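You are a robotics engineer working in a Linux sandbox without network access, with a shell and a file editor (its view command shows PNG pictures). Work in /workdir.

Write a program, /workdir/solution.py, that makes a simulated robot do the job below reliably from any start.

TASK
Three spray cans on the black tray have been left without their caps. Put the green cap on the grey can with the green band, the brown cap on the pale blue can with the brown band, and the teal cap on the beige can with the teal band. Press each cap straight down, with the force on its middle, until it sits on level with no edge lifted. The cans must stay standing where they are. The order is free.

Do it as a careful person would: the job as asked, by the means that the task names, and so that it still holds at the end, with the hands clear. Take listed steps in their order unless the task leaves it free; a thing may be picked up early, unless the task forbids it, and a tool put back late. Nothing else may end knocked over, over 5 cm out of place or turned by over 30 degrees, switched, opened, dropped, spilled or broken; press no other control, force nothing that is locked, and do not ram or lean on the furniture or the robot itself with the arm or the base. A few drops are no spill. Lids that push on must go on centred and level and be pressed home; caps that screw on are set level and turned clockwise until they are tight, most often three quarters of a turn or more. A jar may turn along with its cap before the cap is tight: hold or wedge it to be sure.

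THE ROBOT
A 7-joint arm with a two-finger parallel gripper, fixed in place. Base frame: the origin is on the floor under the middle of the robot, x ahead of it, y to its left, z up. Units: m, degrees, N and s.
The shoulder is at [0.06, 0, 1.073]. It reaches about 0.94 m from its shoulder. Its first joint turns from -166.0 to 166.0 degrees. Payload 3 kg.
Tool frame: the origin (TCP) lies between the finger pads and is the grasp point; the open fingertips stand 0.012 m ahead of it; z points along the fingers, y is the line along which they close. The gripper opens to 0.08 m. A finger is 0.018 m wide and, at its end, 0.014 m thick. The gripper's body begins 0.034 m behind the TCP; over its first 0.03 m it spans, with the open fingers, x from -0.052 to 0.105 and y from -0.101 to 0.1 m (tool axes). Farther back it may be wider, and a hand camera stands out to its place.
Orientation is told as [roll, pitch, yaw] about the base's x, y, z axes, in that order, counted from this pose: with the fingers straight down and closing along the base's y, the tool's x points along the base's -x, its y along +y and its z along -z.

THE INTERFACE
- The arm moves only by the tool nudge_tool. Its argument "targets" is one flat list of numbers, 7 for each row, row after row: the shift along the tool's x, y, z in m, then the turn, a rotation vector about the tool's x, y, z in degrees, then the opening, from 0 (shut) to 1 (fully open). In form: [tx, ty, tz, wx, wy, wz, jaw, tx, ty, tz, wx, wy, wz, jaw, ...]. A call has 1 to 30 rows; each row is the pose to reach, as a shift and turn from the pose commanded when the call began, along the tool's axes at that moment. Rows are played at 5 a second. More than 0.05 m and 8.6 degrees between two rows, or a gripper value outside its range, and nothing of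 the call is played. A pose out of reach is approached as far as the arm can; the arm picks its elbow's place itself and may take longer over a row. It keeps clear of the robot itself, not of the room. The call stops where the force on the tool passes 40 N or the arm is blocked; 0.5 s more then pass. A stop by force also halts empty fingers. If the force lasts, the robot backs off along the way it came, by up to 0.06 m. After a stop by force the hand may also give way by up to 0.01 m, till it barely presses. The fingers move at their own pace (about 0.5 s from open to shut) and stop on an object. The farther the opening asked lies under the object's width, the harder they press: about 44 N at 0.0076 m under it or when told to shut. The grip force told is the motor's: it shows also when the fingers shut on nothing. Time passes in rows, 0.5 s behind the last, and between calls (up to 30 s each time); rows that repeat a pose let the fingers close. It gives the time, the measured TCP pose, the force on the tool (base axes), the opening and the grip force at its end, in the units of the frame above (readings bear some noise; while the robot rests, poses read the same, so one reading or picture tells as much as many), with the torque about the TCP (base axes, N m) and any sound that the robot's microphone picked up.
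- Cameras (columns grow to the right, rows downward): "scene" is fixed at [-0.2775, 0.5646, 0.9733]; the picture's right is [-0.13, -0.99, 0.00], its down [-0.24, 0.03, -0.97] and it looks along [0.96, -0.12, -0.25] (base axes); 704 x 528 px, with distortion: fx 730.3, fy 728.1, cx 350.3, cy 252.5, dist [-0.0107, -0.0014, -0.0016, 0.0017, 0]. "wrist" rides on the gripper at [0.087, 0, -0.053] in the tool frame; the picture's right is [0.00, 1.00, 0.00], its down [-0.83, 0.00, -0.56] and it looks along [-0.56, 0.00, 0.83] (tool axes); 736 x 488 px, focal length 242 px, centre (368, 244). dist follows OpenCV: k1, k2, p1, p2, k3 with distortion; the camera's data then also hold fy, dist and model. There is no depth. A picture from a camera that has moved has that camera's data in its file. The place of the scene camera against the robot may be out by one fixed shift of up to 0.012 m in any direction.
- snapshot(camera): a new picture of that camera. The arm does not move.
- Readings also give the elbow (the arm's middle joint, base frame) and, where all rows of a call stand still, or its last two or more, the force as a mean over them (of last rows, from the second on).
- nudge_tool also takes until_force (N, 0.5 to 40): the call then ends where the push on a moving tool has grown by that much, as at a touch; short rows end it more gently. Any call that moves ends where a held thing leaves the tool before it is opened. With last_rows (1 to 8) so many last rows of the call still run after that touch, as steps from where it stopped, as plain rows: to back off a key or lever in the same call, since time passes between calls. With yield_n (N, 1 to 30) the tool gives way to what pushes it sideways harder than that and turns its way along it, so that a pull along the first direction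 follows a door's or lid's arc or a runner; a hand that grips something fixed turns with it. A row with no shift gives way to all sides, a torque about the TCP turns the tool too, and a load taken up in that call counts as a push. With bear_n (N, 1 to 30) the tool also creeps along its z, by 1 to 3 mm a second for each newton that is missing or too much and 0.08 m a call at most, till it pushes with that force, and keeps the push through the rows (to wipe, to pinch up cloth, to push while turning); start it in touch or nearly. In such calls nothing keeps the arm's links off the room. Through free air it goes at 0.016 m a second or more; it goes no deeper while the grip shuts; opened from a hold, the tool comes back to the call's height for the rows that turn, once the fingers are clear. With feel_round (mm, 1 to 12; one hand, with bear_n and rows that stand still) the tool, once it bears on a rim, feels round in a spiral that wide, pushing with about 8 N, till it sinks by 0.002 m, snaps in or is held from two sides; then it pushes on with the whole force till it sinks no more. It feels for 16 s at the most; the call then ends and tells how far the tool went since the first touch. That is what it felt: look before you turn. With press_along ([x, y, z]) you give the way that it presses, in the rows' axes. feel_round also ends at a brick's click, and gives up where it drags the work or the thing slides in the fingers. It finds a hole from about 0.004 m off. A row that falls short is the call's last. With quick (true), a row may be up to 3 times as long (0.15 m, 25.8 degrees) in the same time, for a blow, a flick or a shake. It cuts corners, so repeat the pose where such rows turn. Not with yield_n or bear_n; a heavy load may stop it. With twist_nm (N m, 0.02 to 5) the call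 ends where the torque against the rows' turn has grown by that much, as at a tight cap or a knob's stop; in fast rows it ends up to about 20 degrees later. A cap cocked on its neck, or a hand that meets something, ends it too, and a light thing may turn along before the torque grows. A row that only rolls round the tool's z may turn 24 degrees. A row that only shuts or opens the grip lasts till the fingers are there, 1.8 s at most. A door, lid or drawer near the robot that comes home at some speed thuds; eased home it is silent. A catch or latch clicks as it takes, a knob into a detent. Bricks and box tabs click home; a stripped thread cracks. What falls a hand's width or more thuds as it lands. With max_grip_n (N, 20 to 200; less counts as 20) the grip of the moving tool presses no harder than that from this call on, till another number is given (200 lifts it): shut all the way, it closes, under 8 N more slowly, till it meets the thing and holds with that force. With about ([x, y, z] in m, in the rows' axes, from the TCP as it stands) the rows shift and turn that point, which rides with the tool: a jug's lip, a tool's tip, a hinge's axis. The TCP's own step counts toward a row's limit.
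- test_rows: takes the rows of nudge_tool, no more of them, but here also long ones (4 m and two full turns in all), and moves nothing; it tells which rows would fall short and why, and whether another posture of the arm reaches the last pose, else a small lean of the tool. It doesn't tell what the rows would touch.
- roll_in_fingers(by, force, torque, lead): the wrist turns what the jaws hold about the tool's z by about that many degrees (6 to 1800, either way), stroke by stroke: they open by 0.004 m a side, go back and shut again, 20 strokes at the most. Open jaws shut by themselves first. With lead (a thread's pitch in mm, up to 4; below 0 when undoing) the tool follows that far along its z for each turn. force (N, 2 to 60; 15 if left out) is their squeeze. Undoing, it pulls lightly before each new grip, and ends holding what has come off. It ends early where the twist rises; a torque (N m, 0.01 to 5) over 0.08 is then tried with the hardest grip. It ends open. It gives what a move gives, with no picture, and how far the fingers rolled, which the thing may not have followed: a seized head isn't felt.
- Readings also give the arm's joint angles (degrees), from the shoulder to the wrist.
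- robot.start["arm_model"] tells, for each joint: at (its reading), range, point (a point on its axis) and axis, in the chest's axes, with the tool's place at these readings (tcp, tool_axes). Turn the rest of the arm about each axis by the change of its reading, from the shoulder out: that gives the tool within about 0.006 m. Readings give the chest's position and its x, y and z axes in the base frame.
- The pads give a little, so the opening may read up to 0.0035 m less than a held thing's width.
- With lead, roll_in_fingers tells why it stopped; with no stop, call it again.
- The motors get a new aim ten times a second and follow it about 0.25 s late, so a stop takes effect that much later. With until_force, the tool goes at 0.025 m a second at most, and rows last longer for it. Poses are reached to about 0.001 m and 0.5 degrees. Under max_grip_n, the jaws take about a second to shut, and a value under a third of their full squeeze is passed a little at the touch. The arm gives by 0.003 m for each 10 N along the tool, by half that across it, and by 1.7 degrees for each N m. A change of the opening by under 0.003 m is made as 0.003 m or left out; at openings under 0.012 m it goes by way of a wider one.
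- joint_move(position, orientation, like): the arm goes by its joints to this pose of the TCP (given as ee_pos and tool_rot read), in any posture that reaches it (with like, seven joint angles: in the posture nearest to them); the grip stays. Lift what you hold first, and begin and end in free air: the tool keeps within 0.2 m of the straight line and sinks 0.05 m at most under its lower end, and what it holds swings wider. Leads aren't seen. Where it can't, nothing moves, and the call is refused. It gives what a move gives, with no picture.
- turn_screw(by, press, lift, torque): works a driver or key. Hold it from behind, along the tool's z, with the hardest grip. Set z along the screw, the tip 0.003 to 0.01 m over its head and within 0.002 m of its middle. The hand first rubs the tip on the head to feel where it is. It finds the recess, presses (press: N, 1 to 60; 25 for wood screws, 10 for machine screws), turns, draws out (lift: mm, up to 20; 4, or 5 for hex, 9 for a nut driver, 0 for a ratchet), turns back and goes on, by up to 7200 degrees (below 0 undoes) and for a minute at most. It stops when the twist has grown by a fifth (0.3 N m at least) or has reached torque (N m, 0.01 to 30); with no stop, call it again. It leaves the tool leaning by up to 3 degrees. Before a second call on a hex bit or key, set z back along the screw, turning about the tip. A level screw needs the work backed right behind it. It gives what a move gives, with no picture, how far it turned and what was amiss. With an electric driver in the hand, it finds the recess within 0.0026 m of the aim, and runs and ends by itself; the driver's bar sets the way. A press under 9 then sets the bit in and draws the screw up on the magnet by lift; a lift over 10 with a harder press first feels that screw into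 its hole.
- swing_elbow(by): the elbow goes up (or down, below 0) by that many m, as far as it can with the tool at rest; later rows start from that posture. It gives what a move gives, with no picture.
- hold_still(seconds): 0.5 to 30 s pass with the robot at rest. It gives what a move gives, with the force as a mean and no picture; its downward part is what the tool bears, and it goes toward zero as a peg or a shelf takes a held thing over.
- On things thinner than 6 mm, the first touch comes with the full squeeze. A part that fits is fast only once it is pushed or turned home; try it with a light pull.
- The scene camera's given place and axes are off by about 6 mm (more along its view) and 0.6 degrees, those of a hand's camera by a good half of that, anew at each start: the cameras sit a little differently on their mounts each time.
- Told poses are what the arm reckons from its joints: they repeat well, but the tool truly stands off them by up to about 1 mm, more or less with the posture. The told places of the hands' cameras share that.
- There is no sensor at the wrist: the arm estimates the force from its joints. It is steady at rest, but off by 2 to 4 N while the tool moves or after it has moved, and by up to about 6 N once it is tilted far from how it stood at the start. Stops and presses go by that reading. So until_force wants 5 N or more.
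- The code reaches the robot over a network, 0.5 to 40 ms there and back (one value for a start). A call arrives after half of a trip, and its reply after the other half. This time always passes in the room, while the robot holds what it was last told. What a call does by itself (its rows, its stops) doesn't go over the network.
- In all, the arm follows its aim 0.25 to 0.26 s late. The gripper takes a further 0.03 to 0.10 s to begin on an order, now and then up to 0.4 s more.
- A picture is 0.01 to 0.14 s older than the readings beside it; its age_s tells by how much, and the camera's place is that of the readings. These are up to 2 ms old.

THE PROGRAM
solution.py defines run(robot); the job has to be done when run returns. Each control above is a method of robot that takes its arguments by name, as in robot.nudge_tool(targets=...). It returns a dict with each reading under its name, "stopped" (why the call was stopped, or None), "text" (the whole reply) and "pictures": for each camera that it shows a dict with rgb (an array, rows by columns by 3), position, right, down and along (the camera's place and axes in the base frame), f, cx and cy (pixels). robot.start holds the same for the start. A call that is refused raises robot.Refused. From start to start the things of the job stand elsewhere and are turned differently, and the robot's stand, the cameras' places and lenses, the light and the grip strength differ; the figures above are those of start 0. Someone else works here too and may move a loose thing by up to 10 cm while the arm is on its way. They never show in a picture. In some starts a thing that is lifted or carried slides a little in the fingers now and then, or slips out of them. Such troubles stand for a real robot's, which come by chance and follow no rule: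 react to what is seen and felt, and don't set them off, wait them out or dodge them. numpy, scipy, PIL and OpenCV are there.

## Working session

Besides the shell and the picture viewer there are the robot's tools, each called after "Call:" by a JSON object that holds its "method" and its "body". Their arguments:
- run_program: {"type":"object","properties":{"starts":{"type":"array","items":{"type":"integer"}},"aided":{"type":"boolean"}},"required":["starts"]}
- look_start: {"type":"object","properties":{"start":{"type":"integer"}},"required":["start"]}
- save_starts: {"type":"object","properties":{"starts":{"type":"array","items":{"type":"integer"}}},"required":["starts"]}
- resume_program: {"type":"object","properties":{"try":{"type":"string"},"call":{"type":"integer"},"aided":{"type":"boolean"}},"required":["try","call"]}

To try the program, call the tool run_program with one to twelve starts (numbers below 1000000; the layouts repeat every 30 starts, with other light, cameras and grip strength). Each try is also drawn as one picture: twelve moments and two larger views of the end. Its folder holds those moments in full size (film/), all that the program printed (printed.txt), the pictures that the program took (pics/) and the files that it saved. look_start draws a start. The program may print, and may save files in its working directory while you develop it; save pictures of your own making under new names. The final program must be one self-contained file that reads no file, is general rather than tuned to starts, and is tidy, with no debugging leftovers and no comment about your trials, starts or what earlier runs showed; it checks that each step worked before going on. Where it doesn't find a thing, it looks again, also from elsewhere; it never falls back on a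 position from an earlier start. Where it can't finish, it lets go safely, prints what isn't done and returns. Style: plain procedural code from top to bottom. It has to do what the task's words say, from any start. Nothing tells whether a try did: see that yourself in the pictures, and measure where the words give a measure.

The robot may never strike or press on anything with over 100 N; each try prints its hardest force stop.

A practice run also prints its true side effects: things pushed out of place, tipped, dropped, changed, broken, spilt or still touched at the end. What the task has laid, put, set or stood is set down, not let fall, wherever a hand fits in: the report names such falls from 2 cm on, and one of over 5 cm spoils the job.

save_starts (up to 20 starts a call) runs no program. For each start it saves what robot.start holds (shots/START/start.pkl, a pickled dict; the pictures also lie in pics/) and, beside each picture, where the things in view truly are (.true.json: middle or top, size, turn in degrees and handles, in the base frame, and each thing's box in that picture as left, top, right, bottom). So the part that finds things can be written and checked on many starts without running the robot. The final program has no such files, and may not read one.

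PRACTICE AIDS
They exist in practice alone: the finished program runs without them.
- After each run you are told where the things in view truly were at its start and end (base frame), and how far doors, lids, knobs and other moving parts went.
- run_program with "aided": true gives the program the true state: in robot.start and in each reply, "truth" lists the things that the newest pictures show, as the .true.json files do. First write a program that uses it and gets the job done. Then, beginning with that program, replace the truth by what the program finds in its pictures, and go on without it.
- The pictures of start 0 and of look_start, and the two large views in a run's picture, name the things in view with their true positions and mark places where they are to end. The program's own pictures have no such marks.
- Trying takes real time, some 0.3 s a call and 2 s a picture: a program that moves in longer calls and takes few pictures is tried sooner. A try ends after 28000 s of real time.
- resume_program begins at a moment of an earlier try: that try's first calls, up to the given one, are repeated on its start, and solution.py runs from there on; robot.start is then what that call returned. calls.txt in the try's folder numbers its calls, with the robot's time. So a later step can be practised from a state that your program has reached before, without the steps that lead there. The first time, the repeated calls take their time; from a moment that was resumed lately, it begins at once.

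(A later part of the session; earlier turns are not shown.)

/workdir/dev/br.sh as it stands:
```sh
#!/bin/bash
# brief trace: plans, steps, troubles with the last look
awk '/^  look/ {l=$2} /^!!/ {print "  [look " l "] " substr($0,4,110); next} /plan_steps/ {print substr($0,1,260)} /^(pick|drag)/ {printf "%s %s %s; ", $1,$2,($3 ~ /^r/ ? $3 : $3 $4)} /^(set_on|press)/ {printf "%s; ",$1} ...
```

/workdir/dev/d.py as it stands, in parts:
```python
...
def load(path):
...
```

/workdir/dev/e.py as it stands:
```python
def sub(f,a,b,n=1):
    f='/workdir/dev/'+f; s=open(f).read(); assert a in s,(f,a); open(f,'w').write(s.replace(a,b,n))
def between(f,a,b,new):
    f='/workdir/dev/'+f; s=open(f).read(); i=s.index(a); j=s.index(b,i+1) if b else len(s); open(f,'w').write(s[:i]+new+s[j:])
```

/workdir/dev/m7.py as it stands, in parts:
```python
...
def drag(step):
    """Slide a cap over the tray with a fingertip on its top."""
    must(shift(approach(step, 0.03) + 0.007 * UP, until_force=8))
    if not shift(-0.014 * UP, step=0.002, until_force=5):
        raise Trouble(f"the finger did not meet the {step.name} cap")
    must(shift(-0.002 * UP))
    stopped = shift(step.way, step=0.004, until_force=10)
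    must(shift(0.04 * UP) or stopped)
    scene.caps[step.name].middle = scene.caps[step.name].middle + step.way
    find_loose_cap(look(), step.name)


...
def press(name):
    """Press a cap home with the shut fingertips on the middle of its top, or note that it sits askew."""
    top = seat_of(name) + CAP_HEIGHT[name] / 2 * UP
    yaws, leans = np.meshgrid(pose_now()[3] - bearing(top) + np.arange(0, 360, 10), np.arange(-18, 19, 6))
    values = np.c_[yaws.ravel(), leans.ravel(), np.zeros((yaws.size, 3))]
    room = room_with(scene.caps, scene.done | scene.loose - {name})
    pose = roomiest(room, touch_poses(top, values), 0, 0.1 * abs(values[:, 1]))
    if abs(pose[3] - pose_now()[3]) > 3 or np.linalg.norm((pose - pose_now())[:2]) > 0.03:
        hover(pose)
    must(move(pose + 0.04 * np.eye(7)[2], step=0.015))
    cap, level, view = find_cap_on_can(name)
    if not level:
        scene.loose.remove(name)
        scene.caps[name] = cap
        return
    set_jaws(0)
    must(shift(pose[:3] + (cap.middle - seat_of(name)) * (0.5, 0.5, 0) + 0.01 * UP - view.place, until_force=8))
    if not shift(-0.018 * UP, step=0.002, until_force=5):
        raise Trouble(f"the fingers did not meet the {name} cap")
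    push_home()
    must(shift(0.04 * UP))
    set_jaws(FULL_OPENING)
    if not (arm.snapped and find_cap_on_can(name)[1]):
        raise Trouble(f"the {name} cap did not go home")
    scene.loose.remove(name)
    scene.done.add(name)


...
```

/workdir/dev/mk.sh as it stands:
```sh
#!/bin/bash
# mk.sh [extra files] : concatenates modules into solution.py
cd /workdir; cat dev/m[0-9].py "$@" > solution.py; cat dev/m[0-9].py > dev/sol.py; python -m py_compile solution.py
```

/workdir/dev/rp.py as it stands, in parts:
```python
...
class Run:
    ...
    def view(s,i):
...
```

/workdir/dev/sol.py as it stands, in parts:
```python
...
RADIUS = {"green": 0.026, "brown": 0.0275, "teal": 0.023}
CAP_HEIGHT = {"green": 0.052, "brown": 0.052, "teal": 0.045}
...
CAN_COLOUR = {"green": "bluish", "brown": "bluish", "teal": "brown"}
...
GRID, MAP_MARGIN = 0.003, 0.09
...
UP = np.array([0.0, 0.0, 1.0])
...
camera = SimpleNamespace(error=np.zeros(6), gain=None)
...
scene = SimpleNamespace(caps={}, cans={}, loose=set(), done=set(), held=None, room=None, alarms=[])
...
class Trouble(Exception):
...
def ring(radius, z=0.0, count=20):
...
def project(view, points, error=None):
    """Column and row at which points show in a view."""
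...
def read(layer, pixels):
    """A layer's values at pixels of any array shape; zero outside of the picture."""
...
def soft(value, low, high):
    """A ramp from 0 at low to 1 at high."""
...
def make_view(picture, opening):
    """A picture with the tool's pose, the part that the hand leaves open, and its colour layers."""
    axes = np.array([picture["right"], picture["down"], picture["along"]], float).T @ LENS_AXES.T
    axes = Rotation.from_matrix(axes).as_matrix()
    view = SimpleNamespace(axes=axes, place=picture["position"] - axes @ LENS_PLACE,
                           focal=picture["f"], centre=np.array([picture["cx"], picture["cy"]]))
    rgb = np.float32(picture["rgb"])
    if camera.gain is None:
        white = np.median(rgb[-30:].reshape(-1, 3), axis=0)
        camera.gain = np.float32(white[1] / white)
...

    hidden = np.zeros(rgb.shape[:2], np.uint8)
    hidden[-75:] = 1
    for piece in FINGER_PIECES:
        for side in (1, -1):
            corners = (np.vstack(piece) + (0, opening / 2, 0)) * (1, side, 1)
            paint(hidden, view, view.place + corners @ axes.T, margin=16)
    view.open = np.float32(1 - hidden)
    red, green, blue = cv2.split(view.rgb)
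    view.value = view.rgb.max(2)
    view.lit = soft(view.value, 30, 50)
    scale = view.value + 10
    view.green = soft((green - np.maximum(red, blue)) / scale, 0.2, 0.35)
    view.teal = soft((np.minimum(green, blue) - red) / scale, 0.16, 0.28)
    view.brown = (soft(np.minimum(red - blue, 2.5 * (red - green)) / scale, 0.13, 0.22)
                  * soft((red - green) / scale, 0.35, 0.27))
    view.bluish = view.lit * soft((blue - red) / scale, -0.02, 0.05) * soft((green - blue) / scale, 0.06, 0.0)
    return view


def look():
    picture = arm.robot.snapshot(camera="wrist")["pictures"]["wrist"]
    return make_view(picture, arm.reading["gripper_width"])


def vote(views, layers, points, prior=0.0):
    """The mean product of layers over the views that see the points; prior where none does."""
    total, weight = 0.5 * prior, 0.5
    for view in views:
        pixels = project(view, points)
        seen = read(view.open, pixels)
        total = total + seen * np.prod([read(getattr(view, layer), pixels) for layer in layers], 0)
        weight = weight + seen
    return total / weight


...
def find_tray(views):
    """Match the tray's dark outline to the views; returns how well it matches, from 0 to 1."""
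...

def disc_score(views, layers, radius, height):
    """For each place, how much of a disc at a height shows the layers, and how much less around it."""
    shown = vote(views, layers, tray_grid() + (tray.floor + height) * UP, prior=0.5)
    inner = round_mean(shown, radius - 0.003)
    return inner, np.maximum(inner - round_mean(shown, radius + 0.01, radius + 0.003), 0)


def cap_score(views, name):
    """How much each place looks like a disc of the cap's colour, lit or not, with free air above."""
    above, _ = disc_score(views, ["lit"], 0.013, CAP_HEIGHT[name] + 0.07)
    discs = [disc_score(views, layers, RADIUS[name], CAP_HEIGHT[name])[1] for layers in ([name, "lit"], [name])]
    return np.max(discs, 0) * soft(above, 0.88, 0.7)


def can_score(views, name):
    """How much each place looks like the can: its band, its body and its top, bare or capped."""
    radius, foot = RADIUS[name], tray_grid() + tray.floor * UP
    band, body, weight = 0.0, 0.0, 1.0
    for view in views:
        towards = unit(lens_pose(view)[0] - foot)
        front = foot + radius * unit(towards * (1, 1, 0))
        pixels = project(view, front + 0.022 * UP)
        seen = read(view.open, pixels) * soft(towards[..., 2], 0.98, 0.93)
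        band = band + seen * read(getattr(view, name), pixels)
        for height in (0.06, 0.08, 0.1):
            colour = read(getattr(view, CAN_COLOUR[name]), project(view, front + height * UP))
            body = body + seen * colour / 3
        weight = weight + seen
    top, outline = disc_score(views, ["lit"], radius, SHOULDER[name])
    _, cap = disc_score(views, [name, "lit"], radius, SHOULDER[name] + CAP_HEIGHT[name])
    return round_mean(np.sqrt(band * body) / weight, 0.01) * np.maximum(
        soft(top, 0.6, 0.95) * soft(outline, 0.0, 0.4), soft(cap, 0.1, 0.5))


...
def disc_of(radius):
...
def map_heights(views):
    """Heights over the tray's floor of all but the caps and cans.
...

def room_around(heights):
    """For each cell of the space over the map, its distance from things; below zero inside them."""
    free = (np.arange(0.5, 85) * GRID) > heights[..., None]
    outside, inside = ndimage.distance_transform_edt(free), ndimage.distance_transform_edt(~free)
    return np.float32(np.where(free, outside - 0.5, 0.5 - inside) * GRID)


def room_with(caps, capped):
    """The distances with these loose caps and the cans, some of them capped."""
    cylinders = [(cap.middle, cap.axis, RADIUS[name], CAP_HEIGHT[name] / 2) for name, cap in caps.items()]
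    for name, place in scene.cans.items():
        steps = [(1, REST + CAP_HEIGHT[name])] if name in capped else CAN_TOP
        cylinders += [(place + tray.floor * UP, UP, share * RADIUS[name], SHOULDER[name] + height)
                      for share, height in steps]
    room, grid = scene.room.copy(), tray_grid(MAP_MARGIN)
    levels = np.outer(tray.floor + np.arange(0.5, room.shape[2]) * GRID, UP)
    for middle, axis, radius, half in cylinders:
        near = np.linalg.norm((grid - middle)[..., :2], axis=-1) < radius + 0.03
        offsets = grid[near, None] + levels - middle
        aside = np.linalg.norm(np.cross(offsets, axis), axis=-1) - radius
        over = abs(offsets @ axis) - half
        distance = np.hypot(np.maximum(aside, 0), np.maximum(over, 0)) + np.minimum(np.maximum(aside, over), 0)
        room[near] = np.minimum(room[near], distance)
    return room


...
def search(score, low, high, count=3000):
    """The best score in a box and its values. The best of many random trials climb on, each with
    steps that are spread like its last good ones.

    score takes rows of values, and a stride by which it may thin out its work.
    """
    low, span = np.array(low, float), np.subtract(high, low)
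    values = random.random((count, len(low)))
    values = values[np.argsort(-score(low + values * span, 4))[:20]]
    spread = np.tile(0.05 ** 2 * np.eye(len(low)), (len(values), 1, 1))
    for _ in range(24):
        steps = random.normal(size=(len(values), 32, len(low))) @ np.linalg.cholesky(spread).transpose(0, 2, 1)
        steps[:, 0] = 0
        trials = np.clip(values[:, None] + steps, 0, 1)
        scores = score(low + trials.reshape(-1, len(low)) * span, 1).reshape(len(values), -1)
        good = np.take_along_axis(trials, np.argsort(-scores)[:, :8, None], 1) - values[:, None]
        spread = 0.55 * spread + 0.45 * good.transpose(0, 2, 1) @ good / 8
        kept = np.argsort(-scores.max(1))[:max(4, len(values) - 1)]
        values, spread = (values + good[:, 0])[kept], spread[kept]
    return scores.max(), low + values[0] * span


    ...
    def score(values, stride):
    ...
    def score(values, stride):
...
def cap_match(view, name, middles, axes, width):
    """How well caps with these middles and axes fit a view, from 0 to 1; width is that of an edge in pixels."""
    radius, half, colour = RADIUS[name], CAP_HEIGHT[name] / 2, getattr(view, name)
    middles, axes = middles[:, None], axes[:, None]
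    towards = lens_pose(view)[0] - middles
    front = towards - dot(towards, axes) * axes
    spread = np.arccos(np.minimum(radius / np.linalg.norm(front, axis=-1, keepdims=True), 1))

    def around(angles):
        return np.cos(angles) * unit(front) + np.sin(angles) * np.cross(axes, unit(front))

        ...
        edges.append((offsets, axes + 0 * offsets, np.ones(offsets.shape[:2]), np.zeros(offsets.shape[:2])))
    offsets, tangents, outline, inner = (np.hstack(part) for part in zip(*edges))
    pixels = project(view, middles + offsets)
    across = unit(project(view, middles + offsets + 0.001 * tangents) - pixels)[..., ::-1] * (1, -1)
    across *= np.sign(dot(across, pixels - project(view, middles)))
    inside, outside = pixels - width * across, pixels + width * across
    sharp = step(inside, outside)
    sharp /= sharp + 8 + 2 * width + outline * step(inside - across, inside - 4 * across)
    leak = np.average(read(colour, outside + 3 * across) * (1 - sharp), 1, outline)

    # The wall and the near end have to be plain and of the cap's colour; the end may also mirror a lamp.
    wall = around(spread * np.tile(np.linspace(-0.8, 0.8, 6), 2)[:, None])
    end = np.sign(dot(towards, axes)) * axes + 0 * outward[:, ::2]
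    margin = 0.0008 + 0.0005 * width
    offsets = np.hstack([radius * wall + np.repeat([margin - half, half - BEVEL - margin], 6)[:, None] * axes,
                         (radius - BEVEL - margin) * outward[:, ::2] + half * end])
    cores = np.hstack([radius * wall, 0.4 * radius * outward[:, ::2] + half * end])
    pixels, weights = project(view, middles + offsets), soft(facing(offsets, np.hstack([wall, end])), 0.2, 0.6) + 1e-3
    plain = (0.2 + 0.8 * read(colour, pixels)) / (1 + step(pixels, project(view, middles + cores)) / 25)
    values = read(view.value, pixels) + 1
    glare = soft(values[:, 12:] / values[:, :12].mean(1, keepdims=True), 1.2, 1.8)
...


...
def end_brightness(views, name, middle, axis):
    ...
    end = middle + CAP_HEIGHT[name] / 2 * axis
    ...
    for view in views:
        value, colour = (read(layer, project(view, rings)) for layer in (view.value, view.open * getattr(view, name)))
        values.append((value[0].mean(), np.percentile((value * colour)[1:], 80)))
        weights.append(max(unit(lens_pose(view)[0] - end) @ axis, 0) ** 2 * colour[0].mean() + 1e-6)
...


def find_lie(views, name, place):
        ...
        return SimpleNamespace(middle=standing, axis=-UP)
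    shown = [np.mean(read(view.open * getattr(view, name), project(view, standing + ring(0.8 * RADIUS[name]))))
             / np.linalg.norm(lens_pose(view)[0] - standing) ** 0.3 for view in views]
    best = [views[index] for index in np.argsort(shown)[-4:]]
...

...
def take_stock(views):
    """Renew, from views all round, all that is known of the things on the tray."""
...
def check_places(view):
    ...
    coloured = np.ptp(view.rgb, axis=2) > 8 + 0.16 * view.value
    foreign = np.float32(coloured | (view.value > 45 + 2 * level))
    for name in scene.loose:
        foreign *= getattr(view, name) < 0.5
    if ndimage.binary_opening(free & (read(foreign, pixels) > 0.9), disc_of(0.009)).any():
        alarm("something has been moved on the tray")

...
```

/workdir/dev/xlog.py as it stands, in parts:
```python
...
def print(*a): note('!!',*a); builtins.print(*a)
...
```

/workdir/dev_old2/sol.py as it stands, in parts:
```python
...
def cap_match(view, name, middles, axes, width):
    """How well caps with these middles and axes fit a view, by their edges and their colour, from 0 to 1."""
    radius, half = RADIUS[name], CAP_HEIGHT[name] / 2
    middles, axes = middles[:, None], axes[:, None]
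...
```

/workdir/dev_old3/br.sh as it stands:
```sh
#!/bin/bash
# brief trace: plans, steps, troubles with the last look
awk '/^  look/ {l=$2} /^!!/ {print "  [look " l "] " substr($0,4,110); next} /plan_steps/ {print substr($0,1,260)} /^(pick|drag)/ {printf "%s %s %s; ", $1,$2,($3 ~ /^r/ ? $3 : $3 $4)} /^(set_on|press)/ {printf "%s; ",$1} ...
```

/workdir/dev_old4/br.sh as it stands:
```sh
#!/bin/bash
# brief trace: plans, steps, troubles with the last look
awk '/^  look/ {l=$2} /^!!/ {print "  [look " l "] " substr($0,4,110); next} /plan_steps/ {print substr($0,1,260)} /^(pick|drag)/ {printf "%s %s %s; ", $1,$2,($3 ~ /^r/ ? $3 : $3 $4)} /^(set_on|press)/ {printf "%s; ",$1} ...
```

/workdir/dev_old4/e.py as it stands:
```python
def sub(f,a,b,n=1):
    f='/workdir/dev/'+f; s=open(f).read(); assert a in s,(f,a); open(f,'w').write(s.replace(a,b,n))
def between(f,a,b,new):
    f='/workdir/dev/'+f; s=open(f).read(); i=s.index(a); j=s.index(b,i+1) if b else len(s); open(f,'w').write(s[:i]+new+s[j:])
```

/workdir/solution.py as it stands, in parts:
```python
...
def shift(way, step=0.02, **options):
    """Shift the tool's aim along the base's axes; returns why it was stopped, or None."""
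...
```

```bash
cd /workdir/dev; cp sol.py sol_v1.py; python - <<'E'
from e import *
sub('m2.py','''"""A picture with the tool's pose, the part that the hand leaves open, and its colour layers."""''','''"""A picture with the tool's pose, its brightness, and the part that the hand leaves open."""''')
between('m2.py','''    red, green, blue = cv2.split(view.rgb)''','def look(','''    view.value = view.rgb.max(2)
    return view


def shows(view, colour, pixels):
    """How clearly pixels of a view show a colour, from 0 to 1; "lit" is any colour but black."""
    red, green, blue = np.moveaxis(read(view.rgb, pixels), -1, 0)
    value = np.maximum(np.maximum(red, green), blue)
    scale = value + 10
    if colour == "green":
        return soft((green - np.maximum(red, blue)) / scale, 0.2, 0.35)
    if colour == "teal":
        return soft((np.minimum(green, blue) - red) / scale, 0.16, 0.28)
    if colour == "brown":
        return (soft(np.minimum(red - blue, 2.5 * (red - green)) / scale, 0.13, 0.22)
                * soft((red - green) / scale, 0.35, 0.27))
    if colour == "bluish":
        return soft(value, 30, 50) * soft((blue - red) / scale, -0.02, 0.05) * soft((green - blue) / scale, 0.06, 0.0)
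    return soft(value, 30, 50)


''')
sub('m2.py','''def vote(views, layers, points, prior=0.0):
    """The mean product of layers over the views that see the points; prior where none does."""''','''def vote(views, colours, points, prior=0.0):
    """How clearly points show all these colours, as a mean over the views that see them; prior where none does."""''')
sub('m2.py','np.prod([read(getattr(view, layer), pixels) for layer in layers], 0)','np.prod([shows(view, colour, pixels) for colour in colours], 0)')
sub('m3.py','''def disc_score(views, layers, radius, height):
    """For each place, how much of a disc at a height shows the layers, and how much less around it."""
    shown = vote(views, layers,''','''def disc_score(views, colours, radius, height):
    """For each place, how much of a disc at a height shows the colours, and how much less around it."""
    shown = vote(views, colours,''')
sub('m3.py','disc_score(views, layers, RADIUS[name], CAP_HEIGHT[name])[1] for layers in','disc_score(views, colours, RADIUS[name], CAP_HEIGHT[name])[1] for colours in')
sub('m3.py','read(getattr(view, name), pixels)','shows(view, name, pixels)')
sub('m3.py','''            colour = read(getattr(view, CAN_COLOUR[name]), project(view, front + height * UP))
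            body = body + seen * colour / 3
''','''            body = body + seen * shows(view, CAN_COLOUR[name], project(view, front + height * UP)) / 3
''')
sub('m6.py','radius, half, colour = RADIUS[name], CAP_HEIGHT[name] / 2, getattr(view, name)','radius, half = RADIUS[name], CAP_HEIGHT[name] / 2')
sub('m6.py','read(colour, outside + 3 * across)','shows(view, name, outside + 3 * across)')
sub('m6.py','read(colour, pixels))','shows(view, name, pixels))')
sub('m6.py','''        value, colour = (read(layer, project(view, rings)) for layer in (view.value, view.open * getattr(view, name)))
''','''        value, colour = read(view.value, project(view, rings)), vote([view], [name], rings) * 1.5
''')
sub('m6.py','''        value, colour = read(view.value, project(view, rings)), vote([view], [name], rings) * 1.5
''','''        pixels = project(view, rings)
        value, colour = read(view.value, pixels), read(view.open, pixels) * shows(view, name, pixels)
''')
sub('m6.py','''    shown = [np.mean(read(view.open * getattr(view, name), project(view, standing + ring(0.8 * RADIUS[name]))))
''','''    shown = [vote([view], [name], standing + ring(0.8 * RADIUS[name])).mean()
''')
sub('m7.py','''    foreign = np.float32(coloured | (view.value > 45 + 2 * level))
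    for name in scene.loose:
        foreign *= getattr(view, name) < 0.5
    if ndimage.binary_opening(free & (read(foreign, pixels) > 0.9), disc_of(0.009)).any():
''','''    foreign = free & (read(np.float32(coloured | (view.value > 45 + 2 * level)), pixels) > 0.9)
    for name in scene.loose:
        foreign &= shows(view, name, pixels) < 0.5
    if ndimage.binary_opening(foreign, disc_of(0.009)).any():
''')
between('m4.py','def room_around(','def room_with(','''def depth_within(mask):
    """For each cell of a spatial mask, how many cells away the nearest one outside of it is."""
    flat = np.array([ndimage.distance_transform_edt(layer) ** 2 for layer in np.moveaxis(mask, 2, 0)], np.float32)
    levels = np.arange(len(flat), dtype=np.float32)[:, None, None]
    return np.sqrt(np.dstack([(flat + (levels - level) ** 2).min(0) for level in levels]))


def room_around(heights):
    """For each cell of the space over the map, its distance from things; below zero inside them."""
    free = (np.arange(0.5, 85) * GRID) > heights[..., None]
    return np.where(free, depth_within(free) - 0.5, 0.5 - depth_within(~free)) * GRID


''')
sub('m5.py','''    values = values[np.argsort(-score(low + values * span, 4))[:20]]
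''','''    scores = np.concatenate([score(low + some * span, 4) for some in np.split(values, count // 1000)])
    values = values[np.argsort(-scores)[:20]]
''')
E
grep -n "getattr" m?.py; ./mk.sh; awk 'length>120 {print FILENAME": "FNR": "length}' m?.py; python t36.py 032_start101 | cut -c1-150
cat > t37.py <<'E'
import sol as S, sol_v1 as O, numpy as np, pickle, glob, time
for run,last in [(f'031_start{k}',11) for k in (90,93,95,97)]+[('028_start82',11)]:
    L=pickle.load(open(f'/workdir/runs/{run}/log.pkl','rb')); out=[]
    for M in (O,S):
        M.camera.gain=None; M.camera.error=np.zeros(6); M.scene.room=None; sc=[]
        bp=M.best_place; M.best_place=lambda *a:(lambda r:(sc.append(r[1]),r)[1])(bp(*a))
        t=time.process_time(); V=[M.make_view(L[i][1]['pictures']['wrist'],.08) for i in range(12)]; q=M.find_tray(V[:5]); M.take_stock(V); M.best_place=bp
        out.append((q,np.array(sc),np.array([c.middle for c in M.scene.caps.values()]+list(M.scene.cans.values())),np.array([c.axis for c in M.scene.caps.values()]),M.scene.room,time.process_time()-t))
    a,b=out; print(run,'tray %.2f %.2f'%(a[0],b[0]),'scores',(b[1]-a[1]).round(2),'mm %.2f'%(abs(a[2]-b[2]).max()*1000),'axis %.2f'%abs(a[3]-b[3]).max(),b[4].dtype,b[4].flags.c_contiguous,'room diff>2mm %.3f'%(abs(a[4]-b[4])>.002).mean(),'%.0fs %.0fs'%(a[5],b[5]))
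h=S.map_heights(V); print(abs(S.room_around(h)-O.room_around(h)).max())
E
python t37.py
```

```text
['96652', '96652']
views        0.5s now 82 MB peak 89 MB ['206464', '206464']
tray         1.4s now 82 MB peak 87 MB ['209312', '209312']
stock        27.3s now 96 MB peak 140 MB ['271124', '226828']
room_with    0.1s now 26 MB peak 37 MB ['271124', '222616']
plan_grip    0.5s now 26 MB peak 37 MB ['271124', '222920']
best_everywhere 1.3s now 26 MB peak 30 MB ['271124', '223084']
best_everywhere 1.3s now 26 MB peak 29 MB ['271124', '223084']
plan_stroke  3.7s now 27 MB peak 41 MB ['271124', '223492']
plan_grip    0.6s now 27 MB peak 46 MB ['271124', '223496']
room_with    0.1s now 38 MB peak 49 MB ['271124', '223496']
plan_stroke  3.4s now 27 MB peak 41 MB ['271124', '223496']
plan         63.1s now 14 MB peak 52 MB ['271124', '223508']
[('teal', True, 11), ('brown', False, 11), ('green', False, 10), ('green', False, 12), ('brown', True, 11), ('green', True, 8)]
031_start90 tray 0.31 0.31 scores [0. 0. 0. 0. 0. 0.] mm 0.05 axis 0.00 float32 True room diff>2mm 0.000 23s 23s
031_start93 tray 0.31 0.31 scores [0.   0.   0.01 0.   0.   0.  ] mm 0.10 axis 0.00 float32 True room diff>2mm 0.000 22s 23s
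031_start95 tray 0.31 0.31 scores [0. 0. 0. 0. 0. 0.] mm 0.00 axis 0.00 float32 True room diff>2mm 0.000 22s 22s
031_start97 tray 0.29 0.29 scores [0.01 0.   0.   0.   0.   0.  ] mm 0.03 axis 0.00 float32 True room diff>2mm 0.000 22s 21s
028_start82 tray 0.32 0.32 scores [ 0. -0. -0.  0.  0. -0.] mm 0.05 axis 0.00 float32 True room diff>2mm 0.009 21s 22s
1.4901161e-08
```

View /workdir/runs/032_start103/film.png

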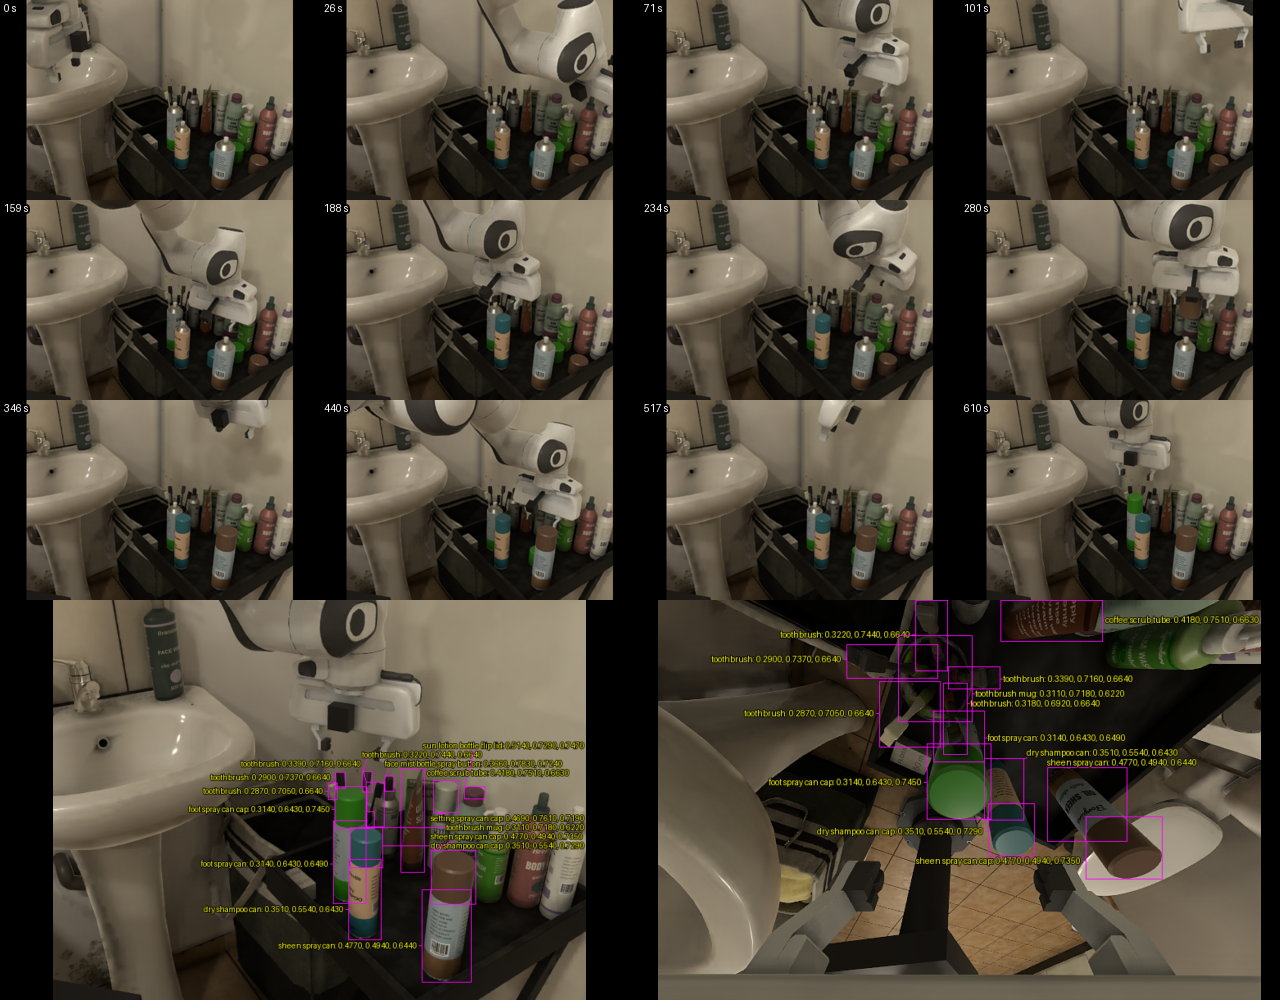

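```bash
cd /workdir; grep -h -B2 "^!!.*left the tool" runs/019_*/trace.txt runs/020_*/trace.txt runs/031_*/trace.txt runs/025_*/trace.txt | grep play | cut -c1-150
```

```text
  play 3 [428.1,611.4,595.5] F[-1.4,-1.7,0.2] w0.0483  
  play 9 [427.6,611.0,732.9] F[0.0,0.2,0.2] w0.0215 stopped in row 5: the held thing left the tool; the commanded pose is  
  play 3 [521.8,617.1,609.7] F[1.0,-0.9,-0.5] w0.0542  
  play 9 [521.4,617.3,704.8] F[1.1,-1.0,-0.7] w0.0303 stopped in row 4: the held thing left the tool; the commanded pose is  
  play 18 [496.2,503.2,1001.5] F[-0.4,-0.3,-0.8] w0.0147 stopped in row 14: the held thing left the tool; the commanded pose is ['heard: thud']
  play 3 [464.3,577.0,599.2] F[1.4,-0.2,2.8] w0.0472  
  play 9 [464.4,575.9,699.9] F[-0.5,-1.1,1.3] w0.0112 stopped in row 4: the held thing left the tool; the commanded pose is  
  play 3 [428.0,611.2,595.2] F[-0.1,0.0,-0.4] w0.0462  
  play 9 [427.2,611.9,725.3] F[0.7,-0.4,-0.7] w0.0292 stopped in row 5: the held thing left the tool; the commanded pose is  
  play 3 [462.3,575.6,596.1] F[1.2,0.6,0.1] w0.0518  
  play 9 [462.3,575.9,718.5] F[0.5,-0.6,-0.2] w0.0273 stopped in row 5: the held thing left the tool; the commanded pose is  
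```

Call:
{"method": "run_program", "body": {"starts": [138,168,131,149], "aided": true}}

```text
start 138: the program ran to its end; ended at 410 s after 262 calls; force stops 0; side effects: none; picture: runs/033_start138/film.png
truly, at the start (base frame, m): foot spray can middle [0.386, 0.61, 0.649], turned -126.0 degrees; sheen spray can middle [0.59, 0.498, 0.644], turned 173.0 degrees; dry shampoo can middle [0.465, 0.541, 0.643], turned -113.0 degrees; dry shampoo can button middle [0.465, 0.541, 0.727], slid to -0.0 (shut 0.0, open 0.003); foot spray can button middle [0.386, 0.61, 0.74], slid to -0.0 (shut 0.0, open 0.003); sheen spray can button middle [0.59, 0.498, 0.73], slid to -0.0 (shut 0.0, open 0.003)
truly, at the end (base frame, m): foot spray can middle [0.386, 0.61, 0.649], turned -126.0 degrees; sheen spray can middle [0.59, 0.498, 0.644], turned 173.0 degrees; dry shampoo can middle [0.465, 0.542, 0.643], turned -113.0 degrees; sheen spray can cap middle [0.59, 0.498, 0.735], turned 35.0 degrees; dry shampoo can cap middle [0.465, 0.542, 0.729], turned 45.0 degrees; foam cleanser bottle pump middle [0.623, 0.686, 0.731], slid to -0.0 (shut 0.0, open 0.014); body oil spray spray button middle [0.687, 0.686, 0.764], slid to -0.0 (shut 0.0, open 0.005); leave-in spray spray button middle [0.735, 0.659, 0.759], slid to -0.0 (shut 0.0, open 0.005); sun lotion bottle flip lid middle [0.585, 0.729, 0.747], turned to -0.0 degrees (shut 0.0, open 150.0); foot spray can cap middle [0.386, 0.61, 0.745], turned 44.0 degrees; body oil spray middle [0.687, 0.686, 0.658], turned 35.0 degrees; foam cleanser bottle middle [0.626, 0.686, 0.634], turned -85.0 degrees; setting spray can cap middle [0.54, 0.761, 0.719], turned 5.0 degrees; leave-in spray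 middle [0.735, 0.659, 0.656], turned -115.0 degrees; sun lotion bottle middle [0.585, 0.729, 0.654], turned -5.0 degrees; toothbrush middle [0.388, 0.691, 0.664], turned 12.0 degrees
truly, parts that move: dry shampoo can button slides from 0 (shut) to 3 (open) mm: -0 at the start, -0 to -0 on the way, -0 at the end; foot spray can button slides from 0 (shut) to 3 (open) mm: -0 at the start, -0 to -0 on the way, -0 at the end; sheen spray can button slides from 0 (shut) to 3 (open) mm: -0 at the start, -0 to -0 on the way, -0 at the end; sun lotion bottle flip lid turns from 0 (shut) to 150 (open) degrees: -0 at the start, -0 to -0 on the way, -0 at the end; face mist bottle spray button slides from 0 (shut) to 5 (open) mm: -0 at the start, -0 to -0 on the way, -0 at the end; foam cleanser bottle pump slides from 0 (shut) to 14 (open) mm: -0 at the start, -0 to -0 on the way, -0 at the end; body oil spray spray button slides from 0 (shut) to 5 (open) mm: -0 at the start, -0 to -0 on the way, -0 at the end; leave-in spray spray button slides from 0 (shut) to 5 (open) mm: -0 at the start, -0 to -0 on the way, -0 at the end

start 168: the program ran to its end; ended at 607 s after 332 calls; force stops 0; side effects: none; picture: runs/033_start168/film.png
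truly, at the start (base frame, m): foot spray can middle [0.385, 0.61, 0.649], turned -126.0 degrees; sheen spray can middle [0.59, 0.498, 0.644], turned 173.0 degrees; dry shampoo can middle [0.465, 0.541, 0.643], turned -113.0 degrees; foot spray can button middle [0.385, 0.61, 0.74], slid to -0.0 (shut 0.0, open 0.003); dry shampoo can button middle [0.465, 0.541, 0.727], slid to -0.0 (shut 0.0, open 0.003); toothbrush middle [0.358, 0.705, 0.664], turned -60.0 degrees; dental floss box middle [0.298, 0.626, 0.583], turned 47.0 degrees; toothbrush middle [0.388, 0.692, 0.664], turned 12.0 degrees; toothbrush middle [0.361, 0.737, 0.664], turned -131.0 degrees; toothbrush middle [0.41, 0.716, 0.664], turned 85.0 degrees; toothbrush middle [0.393, 0.744, 0.664], turned 157.0 degrees; sheen spray can button middle [0.59, 0.498, 0.73], slid to -0.0 (shut 0.0, open 0.003); toothbrush mug middle [0.382, 0.718, 0.622], turned 45.0 degrees; face mist bottle spray button middle [0.437, 0.783, 0.724], slid to -0.0 (shut 0.0, open 0.005)
truly, at the end (base frame, m): foot spray can middle [0.385, 0.61, 0.649], turned -126.0 degrees; sheen spray can middle [0.59, 0.498, 0.644], turned 173.0 degrees; dry shampoo can middle [0.465, 0.54, 0.643], turned -113.0 degrees; sheen spray can cap middle [0.59, 0.498, 0.735], turned 34.0 degrees; dry shampoo can cap middle [0.465, 0.54, 0.729], turned 45.0 degrees; foam cleanser bottle pump middle [0.623, 0.686, 0.731], slid to -0.0 (shut 0.0, open 0.014); body oil spray spray button middle [0.687, 0.686, 0.764], slid to -0.0 (shut 0.0, open 0.005); leave-in spray spray button middle [0.735, 0.659, 0.759], slid to -0.0 (shut 0.0, open 0.005); foot spray can cap middle [0.385, 0.61, 0.745], turned 45.0 degrees; sun lotion bottle flip lid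 middle [0.585, 0.729, 0.747], turned to -0.0 degrees (shut 0.0, open 150.0); body oil spray middle [0.687, 0.686, 0.658], turned 35.0 degrees; foam cleanser bottle middle [0.626, 0.686, 0.634], turned -85.0 degrees; setting spray can cap middle [0.54, 0.761, 0.719], turned 5.0 degrees; leave-in spray middle [0.735, 0.659, 0.656], turned -115.0 degrees; sun lotion bottle middle [0.585, 0.729, 0.654], turned -5.0 degrees; toothbrush middle [0.388, 0.692, 0.664], turned 12.0 degrees
truly, parts that move: foot spray can button slides from 0 (shut) to 3 (open) mm: -0 at the start, -0 to -0 on the way, -0 at the end; dry shampoo can button slides from 0 (shut) to 3 (open) mm: -0 at the start, -0 to -0 on the way, -0 at the end; sheen spray can button slides from 0 (shut) to 3 (open) mm: -0 at the start, -0 to -0 on the way, -0 at the end; face mist bottle spray button slides from 0 (shut) to 5 (open) mm: -0 at the start, -0 to -0 on the way, -0 at the end; sun lotion bottle flip lid turns from 0 (shut) to 150 (open) degrees: -0 at the start, -0 to -0 on the way, -0 at the end; foam cleanser bottle pump slides from 0 (shut) to 14 (open) mm: -0 at the start, -0 to -0 on the way, -0 at the end; body oil spray spray button slides from 0 (shut) to 5 (open) mm: -0 at the start, -0 to -0 on the way, -0 at the end; leave-in spray spray button slides from 0 (shut) to 5 (open) mm: -0 at the start, -0 to -0 on the way, -0 at the end
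Looking again: the finger did not meet the brown cap
Looking again: the finger did not meet the brown cap

start 131: the program ran to its end; ended at 303 s after 190 calls; force stops 0; side effects: none; picture: runs/033_start131/film.png
truly, at the start (base frame, m): foot spray can middle [0.386, 0.658, 0.649], turned -20.0 degrees; sheen spray can middle [0.508, 0.484, 0.644], turned -34.0 degrees; dry shampoo can middle [0.394, 0.548, 0.643], turned 87.0 degrees; dry shampoo can button middle [0.394, 0.548, 0.727], slid to -0.0 (shut 0.0, open 0.003); sheen spray can button middle [0.508, 0.484, 0.73], slid to -0.0 (shut 0.0, open 0.003); foot spray can button middle [0.386, 0.658, 0.74], slid to -0.0 (shut 0.0, open 0.003)
truly, at the end (base frame, m): foot spray can middle [0.386, 0.658, 0.649], turned -20.0 degrees; sheen spray can middle [0.506, 0.484, 0.644], turned -34.0 degrees; dry shampoo can middle [0.394, 0.548, 0.643], turned 87.0 degrees; sheen spray can cap middle [0.506, 0.484, 0.735], turned 45.0 degrees; dry shampoo can cap middle [0.394, 0.548, 0.729], turned 45.0 degrees; foot spray can cap middle [0.386, 0.658, 0.745], turned 51.0 degrees; foam cleanser bottle pump middle [0.588, 0.721, 0.731], slid to -0.0 (shut 0.0, open 0.014); body oil spray spray button middle [0.652, 0.722, 0.764], slid to -0.0 (shut 0.0, open 0.005); leave-in spray spray button middle [0.699, 0.694, 0.759], slid to -0.0 (shut 0.0, open 0.005); sun lotion bottle flip lid middle [0.549, 0.764, 0.747], turned to -0.0 degrees (shut 0.0, open 150.0); foam cleanser bottle middle [0.59, 0.721, 0.634], turned -85.0 degrees; setting spray can cap middle [0.505, 0.797, 0.719], turned 5.0 degrees; body oil spray middle [0.652, 0.722, 0.658], turned 35.0 degrees; toothbrush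 middle [0.375, 0.751, 0.664], turned 85.0 degrees; sun lotion bottle middle [0.549, 0.764, 0.654], turned -5.0 degrees; leave-in spray middle [0.699, 0.694, 0.656], turned -115.0 degrees
truly, parts that move: dry shampoo can button slides from 0 (shut) to 3 (open) mm: -0 at the start, -0 to -0 on the way, -0 at the end; sheen spray can button slides from 0 (shut) to 3 (open) mm: -0 at the start, -0 to -0 on the way, -0 at the end; foot spray can button slides from 0 (shut) to 3 (open) mm: -0 at the start, -0 to -0 on the way, -0 at the end; face mist bottle spray button slides from 0 (shut) to 5 (open) mm: -0 at the start, -0 to -0 on the way, -0 at the end; sun lotion bottle flip lid turns from 0 (shut) to 150 (open) degrees: -0 at the start, -0 to -0 on the way, -0 at the end; foam cleanser bottle pump slides from 0 (shut) to 14 (open) mm: -0 at the start, -0 to -0 on the way, -0 at the end; body oil spray spray button slides from 0 (shut) to 5 (open) mm: -0 at the start, -0 to -0 on the way, -0 at the end; leave-in spray spray button slides from 0 (shut) to 5 (open) mm: -0 at the start, -0 to -0 on the way, -0 at the end

start 149: the program ran to its end; ended at 372 s after 214 calls; force stops 0; side effects: none; picture: runs/033_start149/film.png
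truly, at the start (base frame, m): foot spray can middle [0.375, 0.689, 0.649], turned 13.0 degrees; sheen spray can middle [0.449, 0.527, 0.644], turned 145.0 degrees; dry shampoo can middle [0.341, 0.612, 0.643], turned -20.0 degrees; dry shampoo can button middle [0.341, 0.612, 0.727], slid to -0.0 (shut 0.0, open 0.003)
truly, at the end (base frame, m): foot spray can middle [0.375, 0.689, 0.649], turned 13.0 degrees; sheen spray can middle [0.449, 0.527, 0.644], turned 145.0 degrees; dry shampoo can middle [0.341, 0.613, 0.643], turned -20.0 degrees; sheen spray can cap middle [0.449, 0.527, 0.735], turned 44.0 degrees; dry shampoo can cap middle [0.341, 0.613, 0.729], turned 47.0 degrees; foot spray can cap middle [0.375, 0.689, 0.745], turned 43.0 degrees; foam cleanser bottle pump middle [0.552, 0.756, 0.731], slid to -0.0 (shut 0.0, open 0.014); body oil spray spray button middle [0.617, 0.757, 0.764], slid to -0.0 (shut 0.0, open 0.005); sun lotion bottle flip lid middle [0.514, 0.8, 0.747], turned to -0.0 degrees (shut 0.0, open 150.0); leave-in spray spray button middle [0.664, 0.73, 0.759], slid to -0.0 (shut 0.0, open 0.005); toothbrush middle [0.318, 0.762, 0.664], turned 12.0 degrees; setting spray can cap middle [0.469, 0.832, 0.719], turned 5.0 degrees; toothbrush middle [0.339, 0.787, 0.664], turned 85.0 degrees; foam cleanser bottle middle [0.555, 0.757, 0.634], turned -85.0 degrees; sun lotion bottle middle [0.514, 0.8, 0.654], turned -5.0 degrees; toothbrush middle [0.287, 0.775, 0.664], turned -60.0 degrees
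truly, parts that move: dry shampoo can button slides from 0 (shut) to 3 (open) mm: -0 at the start, -0 to -0 on the way, -0 at the end; sheen spray can button slides from 0 (shut) to 3 (open) mm: -0 at the start, -0 to -0 on the way, -0 at the end; foot spray can button slides from 0 (shut) to 3 (open) mm: -0 at the start, -0 to -0 on the way, -0 at the end; face mist bottle spray button slides from 0 (shut) to 5 (open) mm: -0 at the start, -0 to -0 on the way, -0 at the end; sun lotion bottle flip lid turns from 0 (shut) to 150 (open) degrees: -0 at the start, -0 to -0 on the way, -0 at the end; foam cleanser bottle pump slides from 0 (shut) to 14 (open) mm: -0 at the start, -0 to -0 on the way, -0 at the end; body oil spray spray button slides from 0 (shut) to 5 (open) mm: -0 at the start, -0 to -0 on the way, -0 at the end; leave-in spray spray button slides from 0 (shut) to 5 (open) mm: -0 at the start, -0 to -0 on the way, -0 at the end
```

```bash
cd /workdir; for d in runs/033_*; do echo $d; dev/br.sh $d | grep -v plan_steps | cut -c1-200; done
```

```text
runs/033_start131
pick teal r11; [10.8] set_on_can; press; drag brown [-38.7,25.0]r10; [13.5,10.3] drag green [-44.9,-0.6]r10; [15.7,10.2] pick green r11; [11.2] set_on_can; press; pick brown r9; [8.6] set_on_can; pres
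runs/033_start138
pick teal r11; [10.0] set_on_can; press; drag green [-26.1,12.9]r11; [12.2,10.0] drag green [-24.2,-2.1]r10; [15.3,10.1] pick green r11; [10.9] set_on_can; press; drag brown [0.9,7.9]r3; [1.8,2.7] dra
runs/033_start149
pick green r11; [11.1] set_on_can; press; pick brown r11; [11.0] set_on_can; press; cpu 128.733724674 ['311104']
runs/033_start168
drag green [-17.3,25.4]r10; [8.9,10.2] drag green [-17.9,22.3]r11; [9.3,12.9] pick green r11; [11.1] set_on_can; press; drag brown [-0.5,18.3]r3; [2.3,3.8]   [look 30] Looking again: the finger did no
drag brown [-0.0,8.0]r4; [5.3,3.7] drag brown [-1.0,33.5]r3; [2.6,3.8]   [look 47] Looking again: the finger did not meet the brown cap
drag brown [-17.5,22.2]r11; [11.6,10.9] drag brown [-27.2,19.1]r10; [8.0,10.3] pick brown r10; [9.9] set_on_can; press; cpu 267.673198472 ['388488']
```

```bash
cd /workdir; grep -h cpu runs/033_*/trace.txt; awk '/^drag brown/{p=1} p' runs/033_start168/trace.txt | grep -A11 "^drag brown" | grep -v "look\|^--" | cut -c1-125 | head -34; grep -B3 "^!!" runs/033_start168/trace.txt | cut -c1-125; grep "survey" runs/033_start168/trace.txt | cut -c1-150
```

```text
cpu 78.62675312100001 ['310520']
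cpu 143.40307475699998 ['319928']
cpu 128.733724674 ['311104']
cpu 267.673198472 ['388488']
drag brown [-0.5,18.3] r3 [-2, -20, 6, -2]
  play 1 [386.4,610.1,852.9] F[0.2,-1.1,-2.4] w0.0796  
  play 10 [620.2,597.6,854.1] F[-2.3,-2.4,-0.6] w0.0796  
  play 3 [620.5,596.6,853.5] F[0.5,-1.6,0.0] w0.0796  
  play 3 [621.4,596.9,770.0] F[1.2,-1.2,-0.4] w0.0796  
  play 3 [620.5,597.0,670.3] F[0.5,-0.6,0.3] w0.0796  
  fit_cap brown d[-0.5,-0.2,0.0] tilt0.0 q0.45 | err [-0.5,-0.2,2.4] tilt 0.0 true 0
  room [2.3,3.8] q7 [-1.3  0.4] stretch [0.7171 0.7171]
  play 2 [620.5,596.4,647.1] F[0.6,-0.7,0.9] w0.0796  
drag brown [-0.0,8.0] r4 [-1, -24, -5, 3]
  play 14 [699.4,521.0,854.0] F[-0.9,-1.1,-0.5] w0.0796  
  play 3 [699.1,521.5,853.3] F[0.8,-1.5,-1.5] w0.0796  
  play 3 [699.5,521.4,769.1] F[1.2,-2.0,-1.1] w0.0796  
  play 3 [698.5,520.8,668.0] F[-0.2,-2.6,-1.3] w0.0796  
  fit_cap brown d[-0.2,-0.4,0.0] tilt0.0 q0.31 | err [-0.0,-0.8,2.4] tilt 0.0 true 0
  room [5.3,3.7] q7 [3.9 4.9] stretch [0.7169 0.7163]
  play 2 [699.2,521.5,646.8] F[-0.1,-2.2,-3.0] w0.0796  
  play 8 [699.7,521.1,637.4] F[0.3,-2.6,0.5] w0.0796 stopped in row 8: the force on the tool changed by as much as was aske 
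drag brown [-1.0,33.5] r3 [168, 24, -17, -190]
  play 6 [693.1,526.7,854.2] F[0.3,-1.3,-0.1] w0.0796  
  play 30 [628.5,605.0,854.2] F[0.5,-2.2,0.9] w0.0796  
  play 1 [626.4,607.2,852.8] F[2.1,-2.6,-0.6] w0.0796  
  play 3 [626.1,607.3,853.3] F[0.3,-2.5,-0.4] w0.0796  
  play 3 [626.0,607.9,778.9] F[-0.3,-1.9,-1.4] w0.0796  
  play 3 [625.8,606.0,678.7] F[0.0,-2.9,0.0] w0.0796  
  fit_cap brown d[0.4,1.0,0.0] tilt0.0 q0.38 | err [-0.4,-0.2,2.4] tilt 0.0 true 0
  room [2.6,3.8] q7 [-189.1 -185.9] stretch [0.7171 0.7171]
drag brown [-3.2,35.4] r3 [2, -21, 9, -13]
  play 2 [463.2,540.7,852.7] F[-0.8,-0.8,-2.2] w0.0800  
  play 20 [615.1,604.6,854.3] F[-0.1,-0.3,-0.5] w0.0800  
  play 3 [614.6,604.5,853.7] F[-0.1,-1.9,-0.1] w0.0800  
  play 3 [614.5,604.4,772.1] F[-0.1,-1.4,-0.9] w0.0800  
  play 3 [614.6,605.1,671.8] F[0.8,-1.2,1.2] w0.0800  
  fit_cap brown d[-0.2,-0.5,0.0] tilt0.0 q0.45 | err [-0.1,-0.7,2.4] tilt 0.0 true 0
  room [2.3,3.8] q7 [-1.3  0.4] stretch [0.7171 0.7171]
  play 2 [620.5,596.4,647.1] F[0.6,-0.7,0.9] w0.0796  
  play 8 [621.1,597.2,636.9] F[-0.5,-2.0,3.1] w0.0796  
!! Looking again: the finger did not meet the brown cap
--
  room [2.6,3.8] q7 [-189.1 -185.9] stretch [0.7171 0.7171]
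  play 2 [626.7,608.4,656.2] F[0.6,-2.7,0.6] w0.0796  
  play 8 [627.4,608.4,645.8] F[0.1,-1.3,2.9] w0.0796  
!! Looking again: the finger did not meet the brown cap
  survey floor 0.5684 cam [-2.6,-0.1,-5.7,-0.6,10.0,-4.6] caps {'green': '[593.9,621.5,594.4]', 'brown': '[660.0,568.0,594.4]', 'teal': '[533.9,575.8,
  survey floor 0.5684 cam [-2.6,-0.1,-5.7,-0.6,10.0,-4.6] caps {'brown': '[660.2,568.6,594.4]', 'teal': '[534.0,575.9,590.9]'} cans {'green': '[385.8,
  survey floor 0.5684 cam [-2.6,-0.1,-5.7,-0.6,10.0,-4.6] caps {'brown': '[654.2,574.8,594.4]', 'teal': '[533.6,575.7,590.9]'} cans {'green': '[385.6,
```

```bash
cd /workdir; for d in runs/01[6-9]_* runs/020_* runs/031_* runs/033_*; do grep -m1 "survey floor" $d/trace.txt | awk '{printf "%.1f\n", ($3-0.566)*1000}'; done | sort -n | tr '\n' ' '; cd dev; python - <<'E'
from e import *
sub('m7.py','if not shift(-0.014 * UP, step=0.002, until_force=5):','if not shift(-0.019 * UP, step=0.002, until_force=5):')
sub('m7.py','if not shift(-0.018 * UP, step=0.002, until_force=5):','if not shift(-0.022 * UP, step=0.002, until_force=5):')
E
cd ..; dev/mk.sh; cp solution.py dev/final_v2.py; md5sum solution.py
```

```text
-1.7 -0.8 -0.8 -0.7 -0.6 -0.4 -0.4 -0.3 -0.2 -0.1 0.0 0.0 0.0 0.0 0.0 0.0 0.0 0.1 0.2 0.3 0.3 0.3 0.5 0.6 0.6 0.6 0.6 1.2 1.5 1.6 2.4 2.5 3.0 3.1 4.0 b3a21f1f7bd89932f86af0349a6c05cb  solution.py
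grep: runs/017_start69/trace.txt: No such file or directory
grep: runs/018_start69/trace.txt: No such file or directory
```

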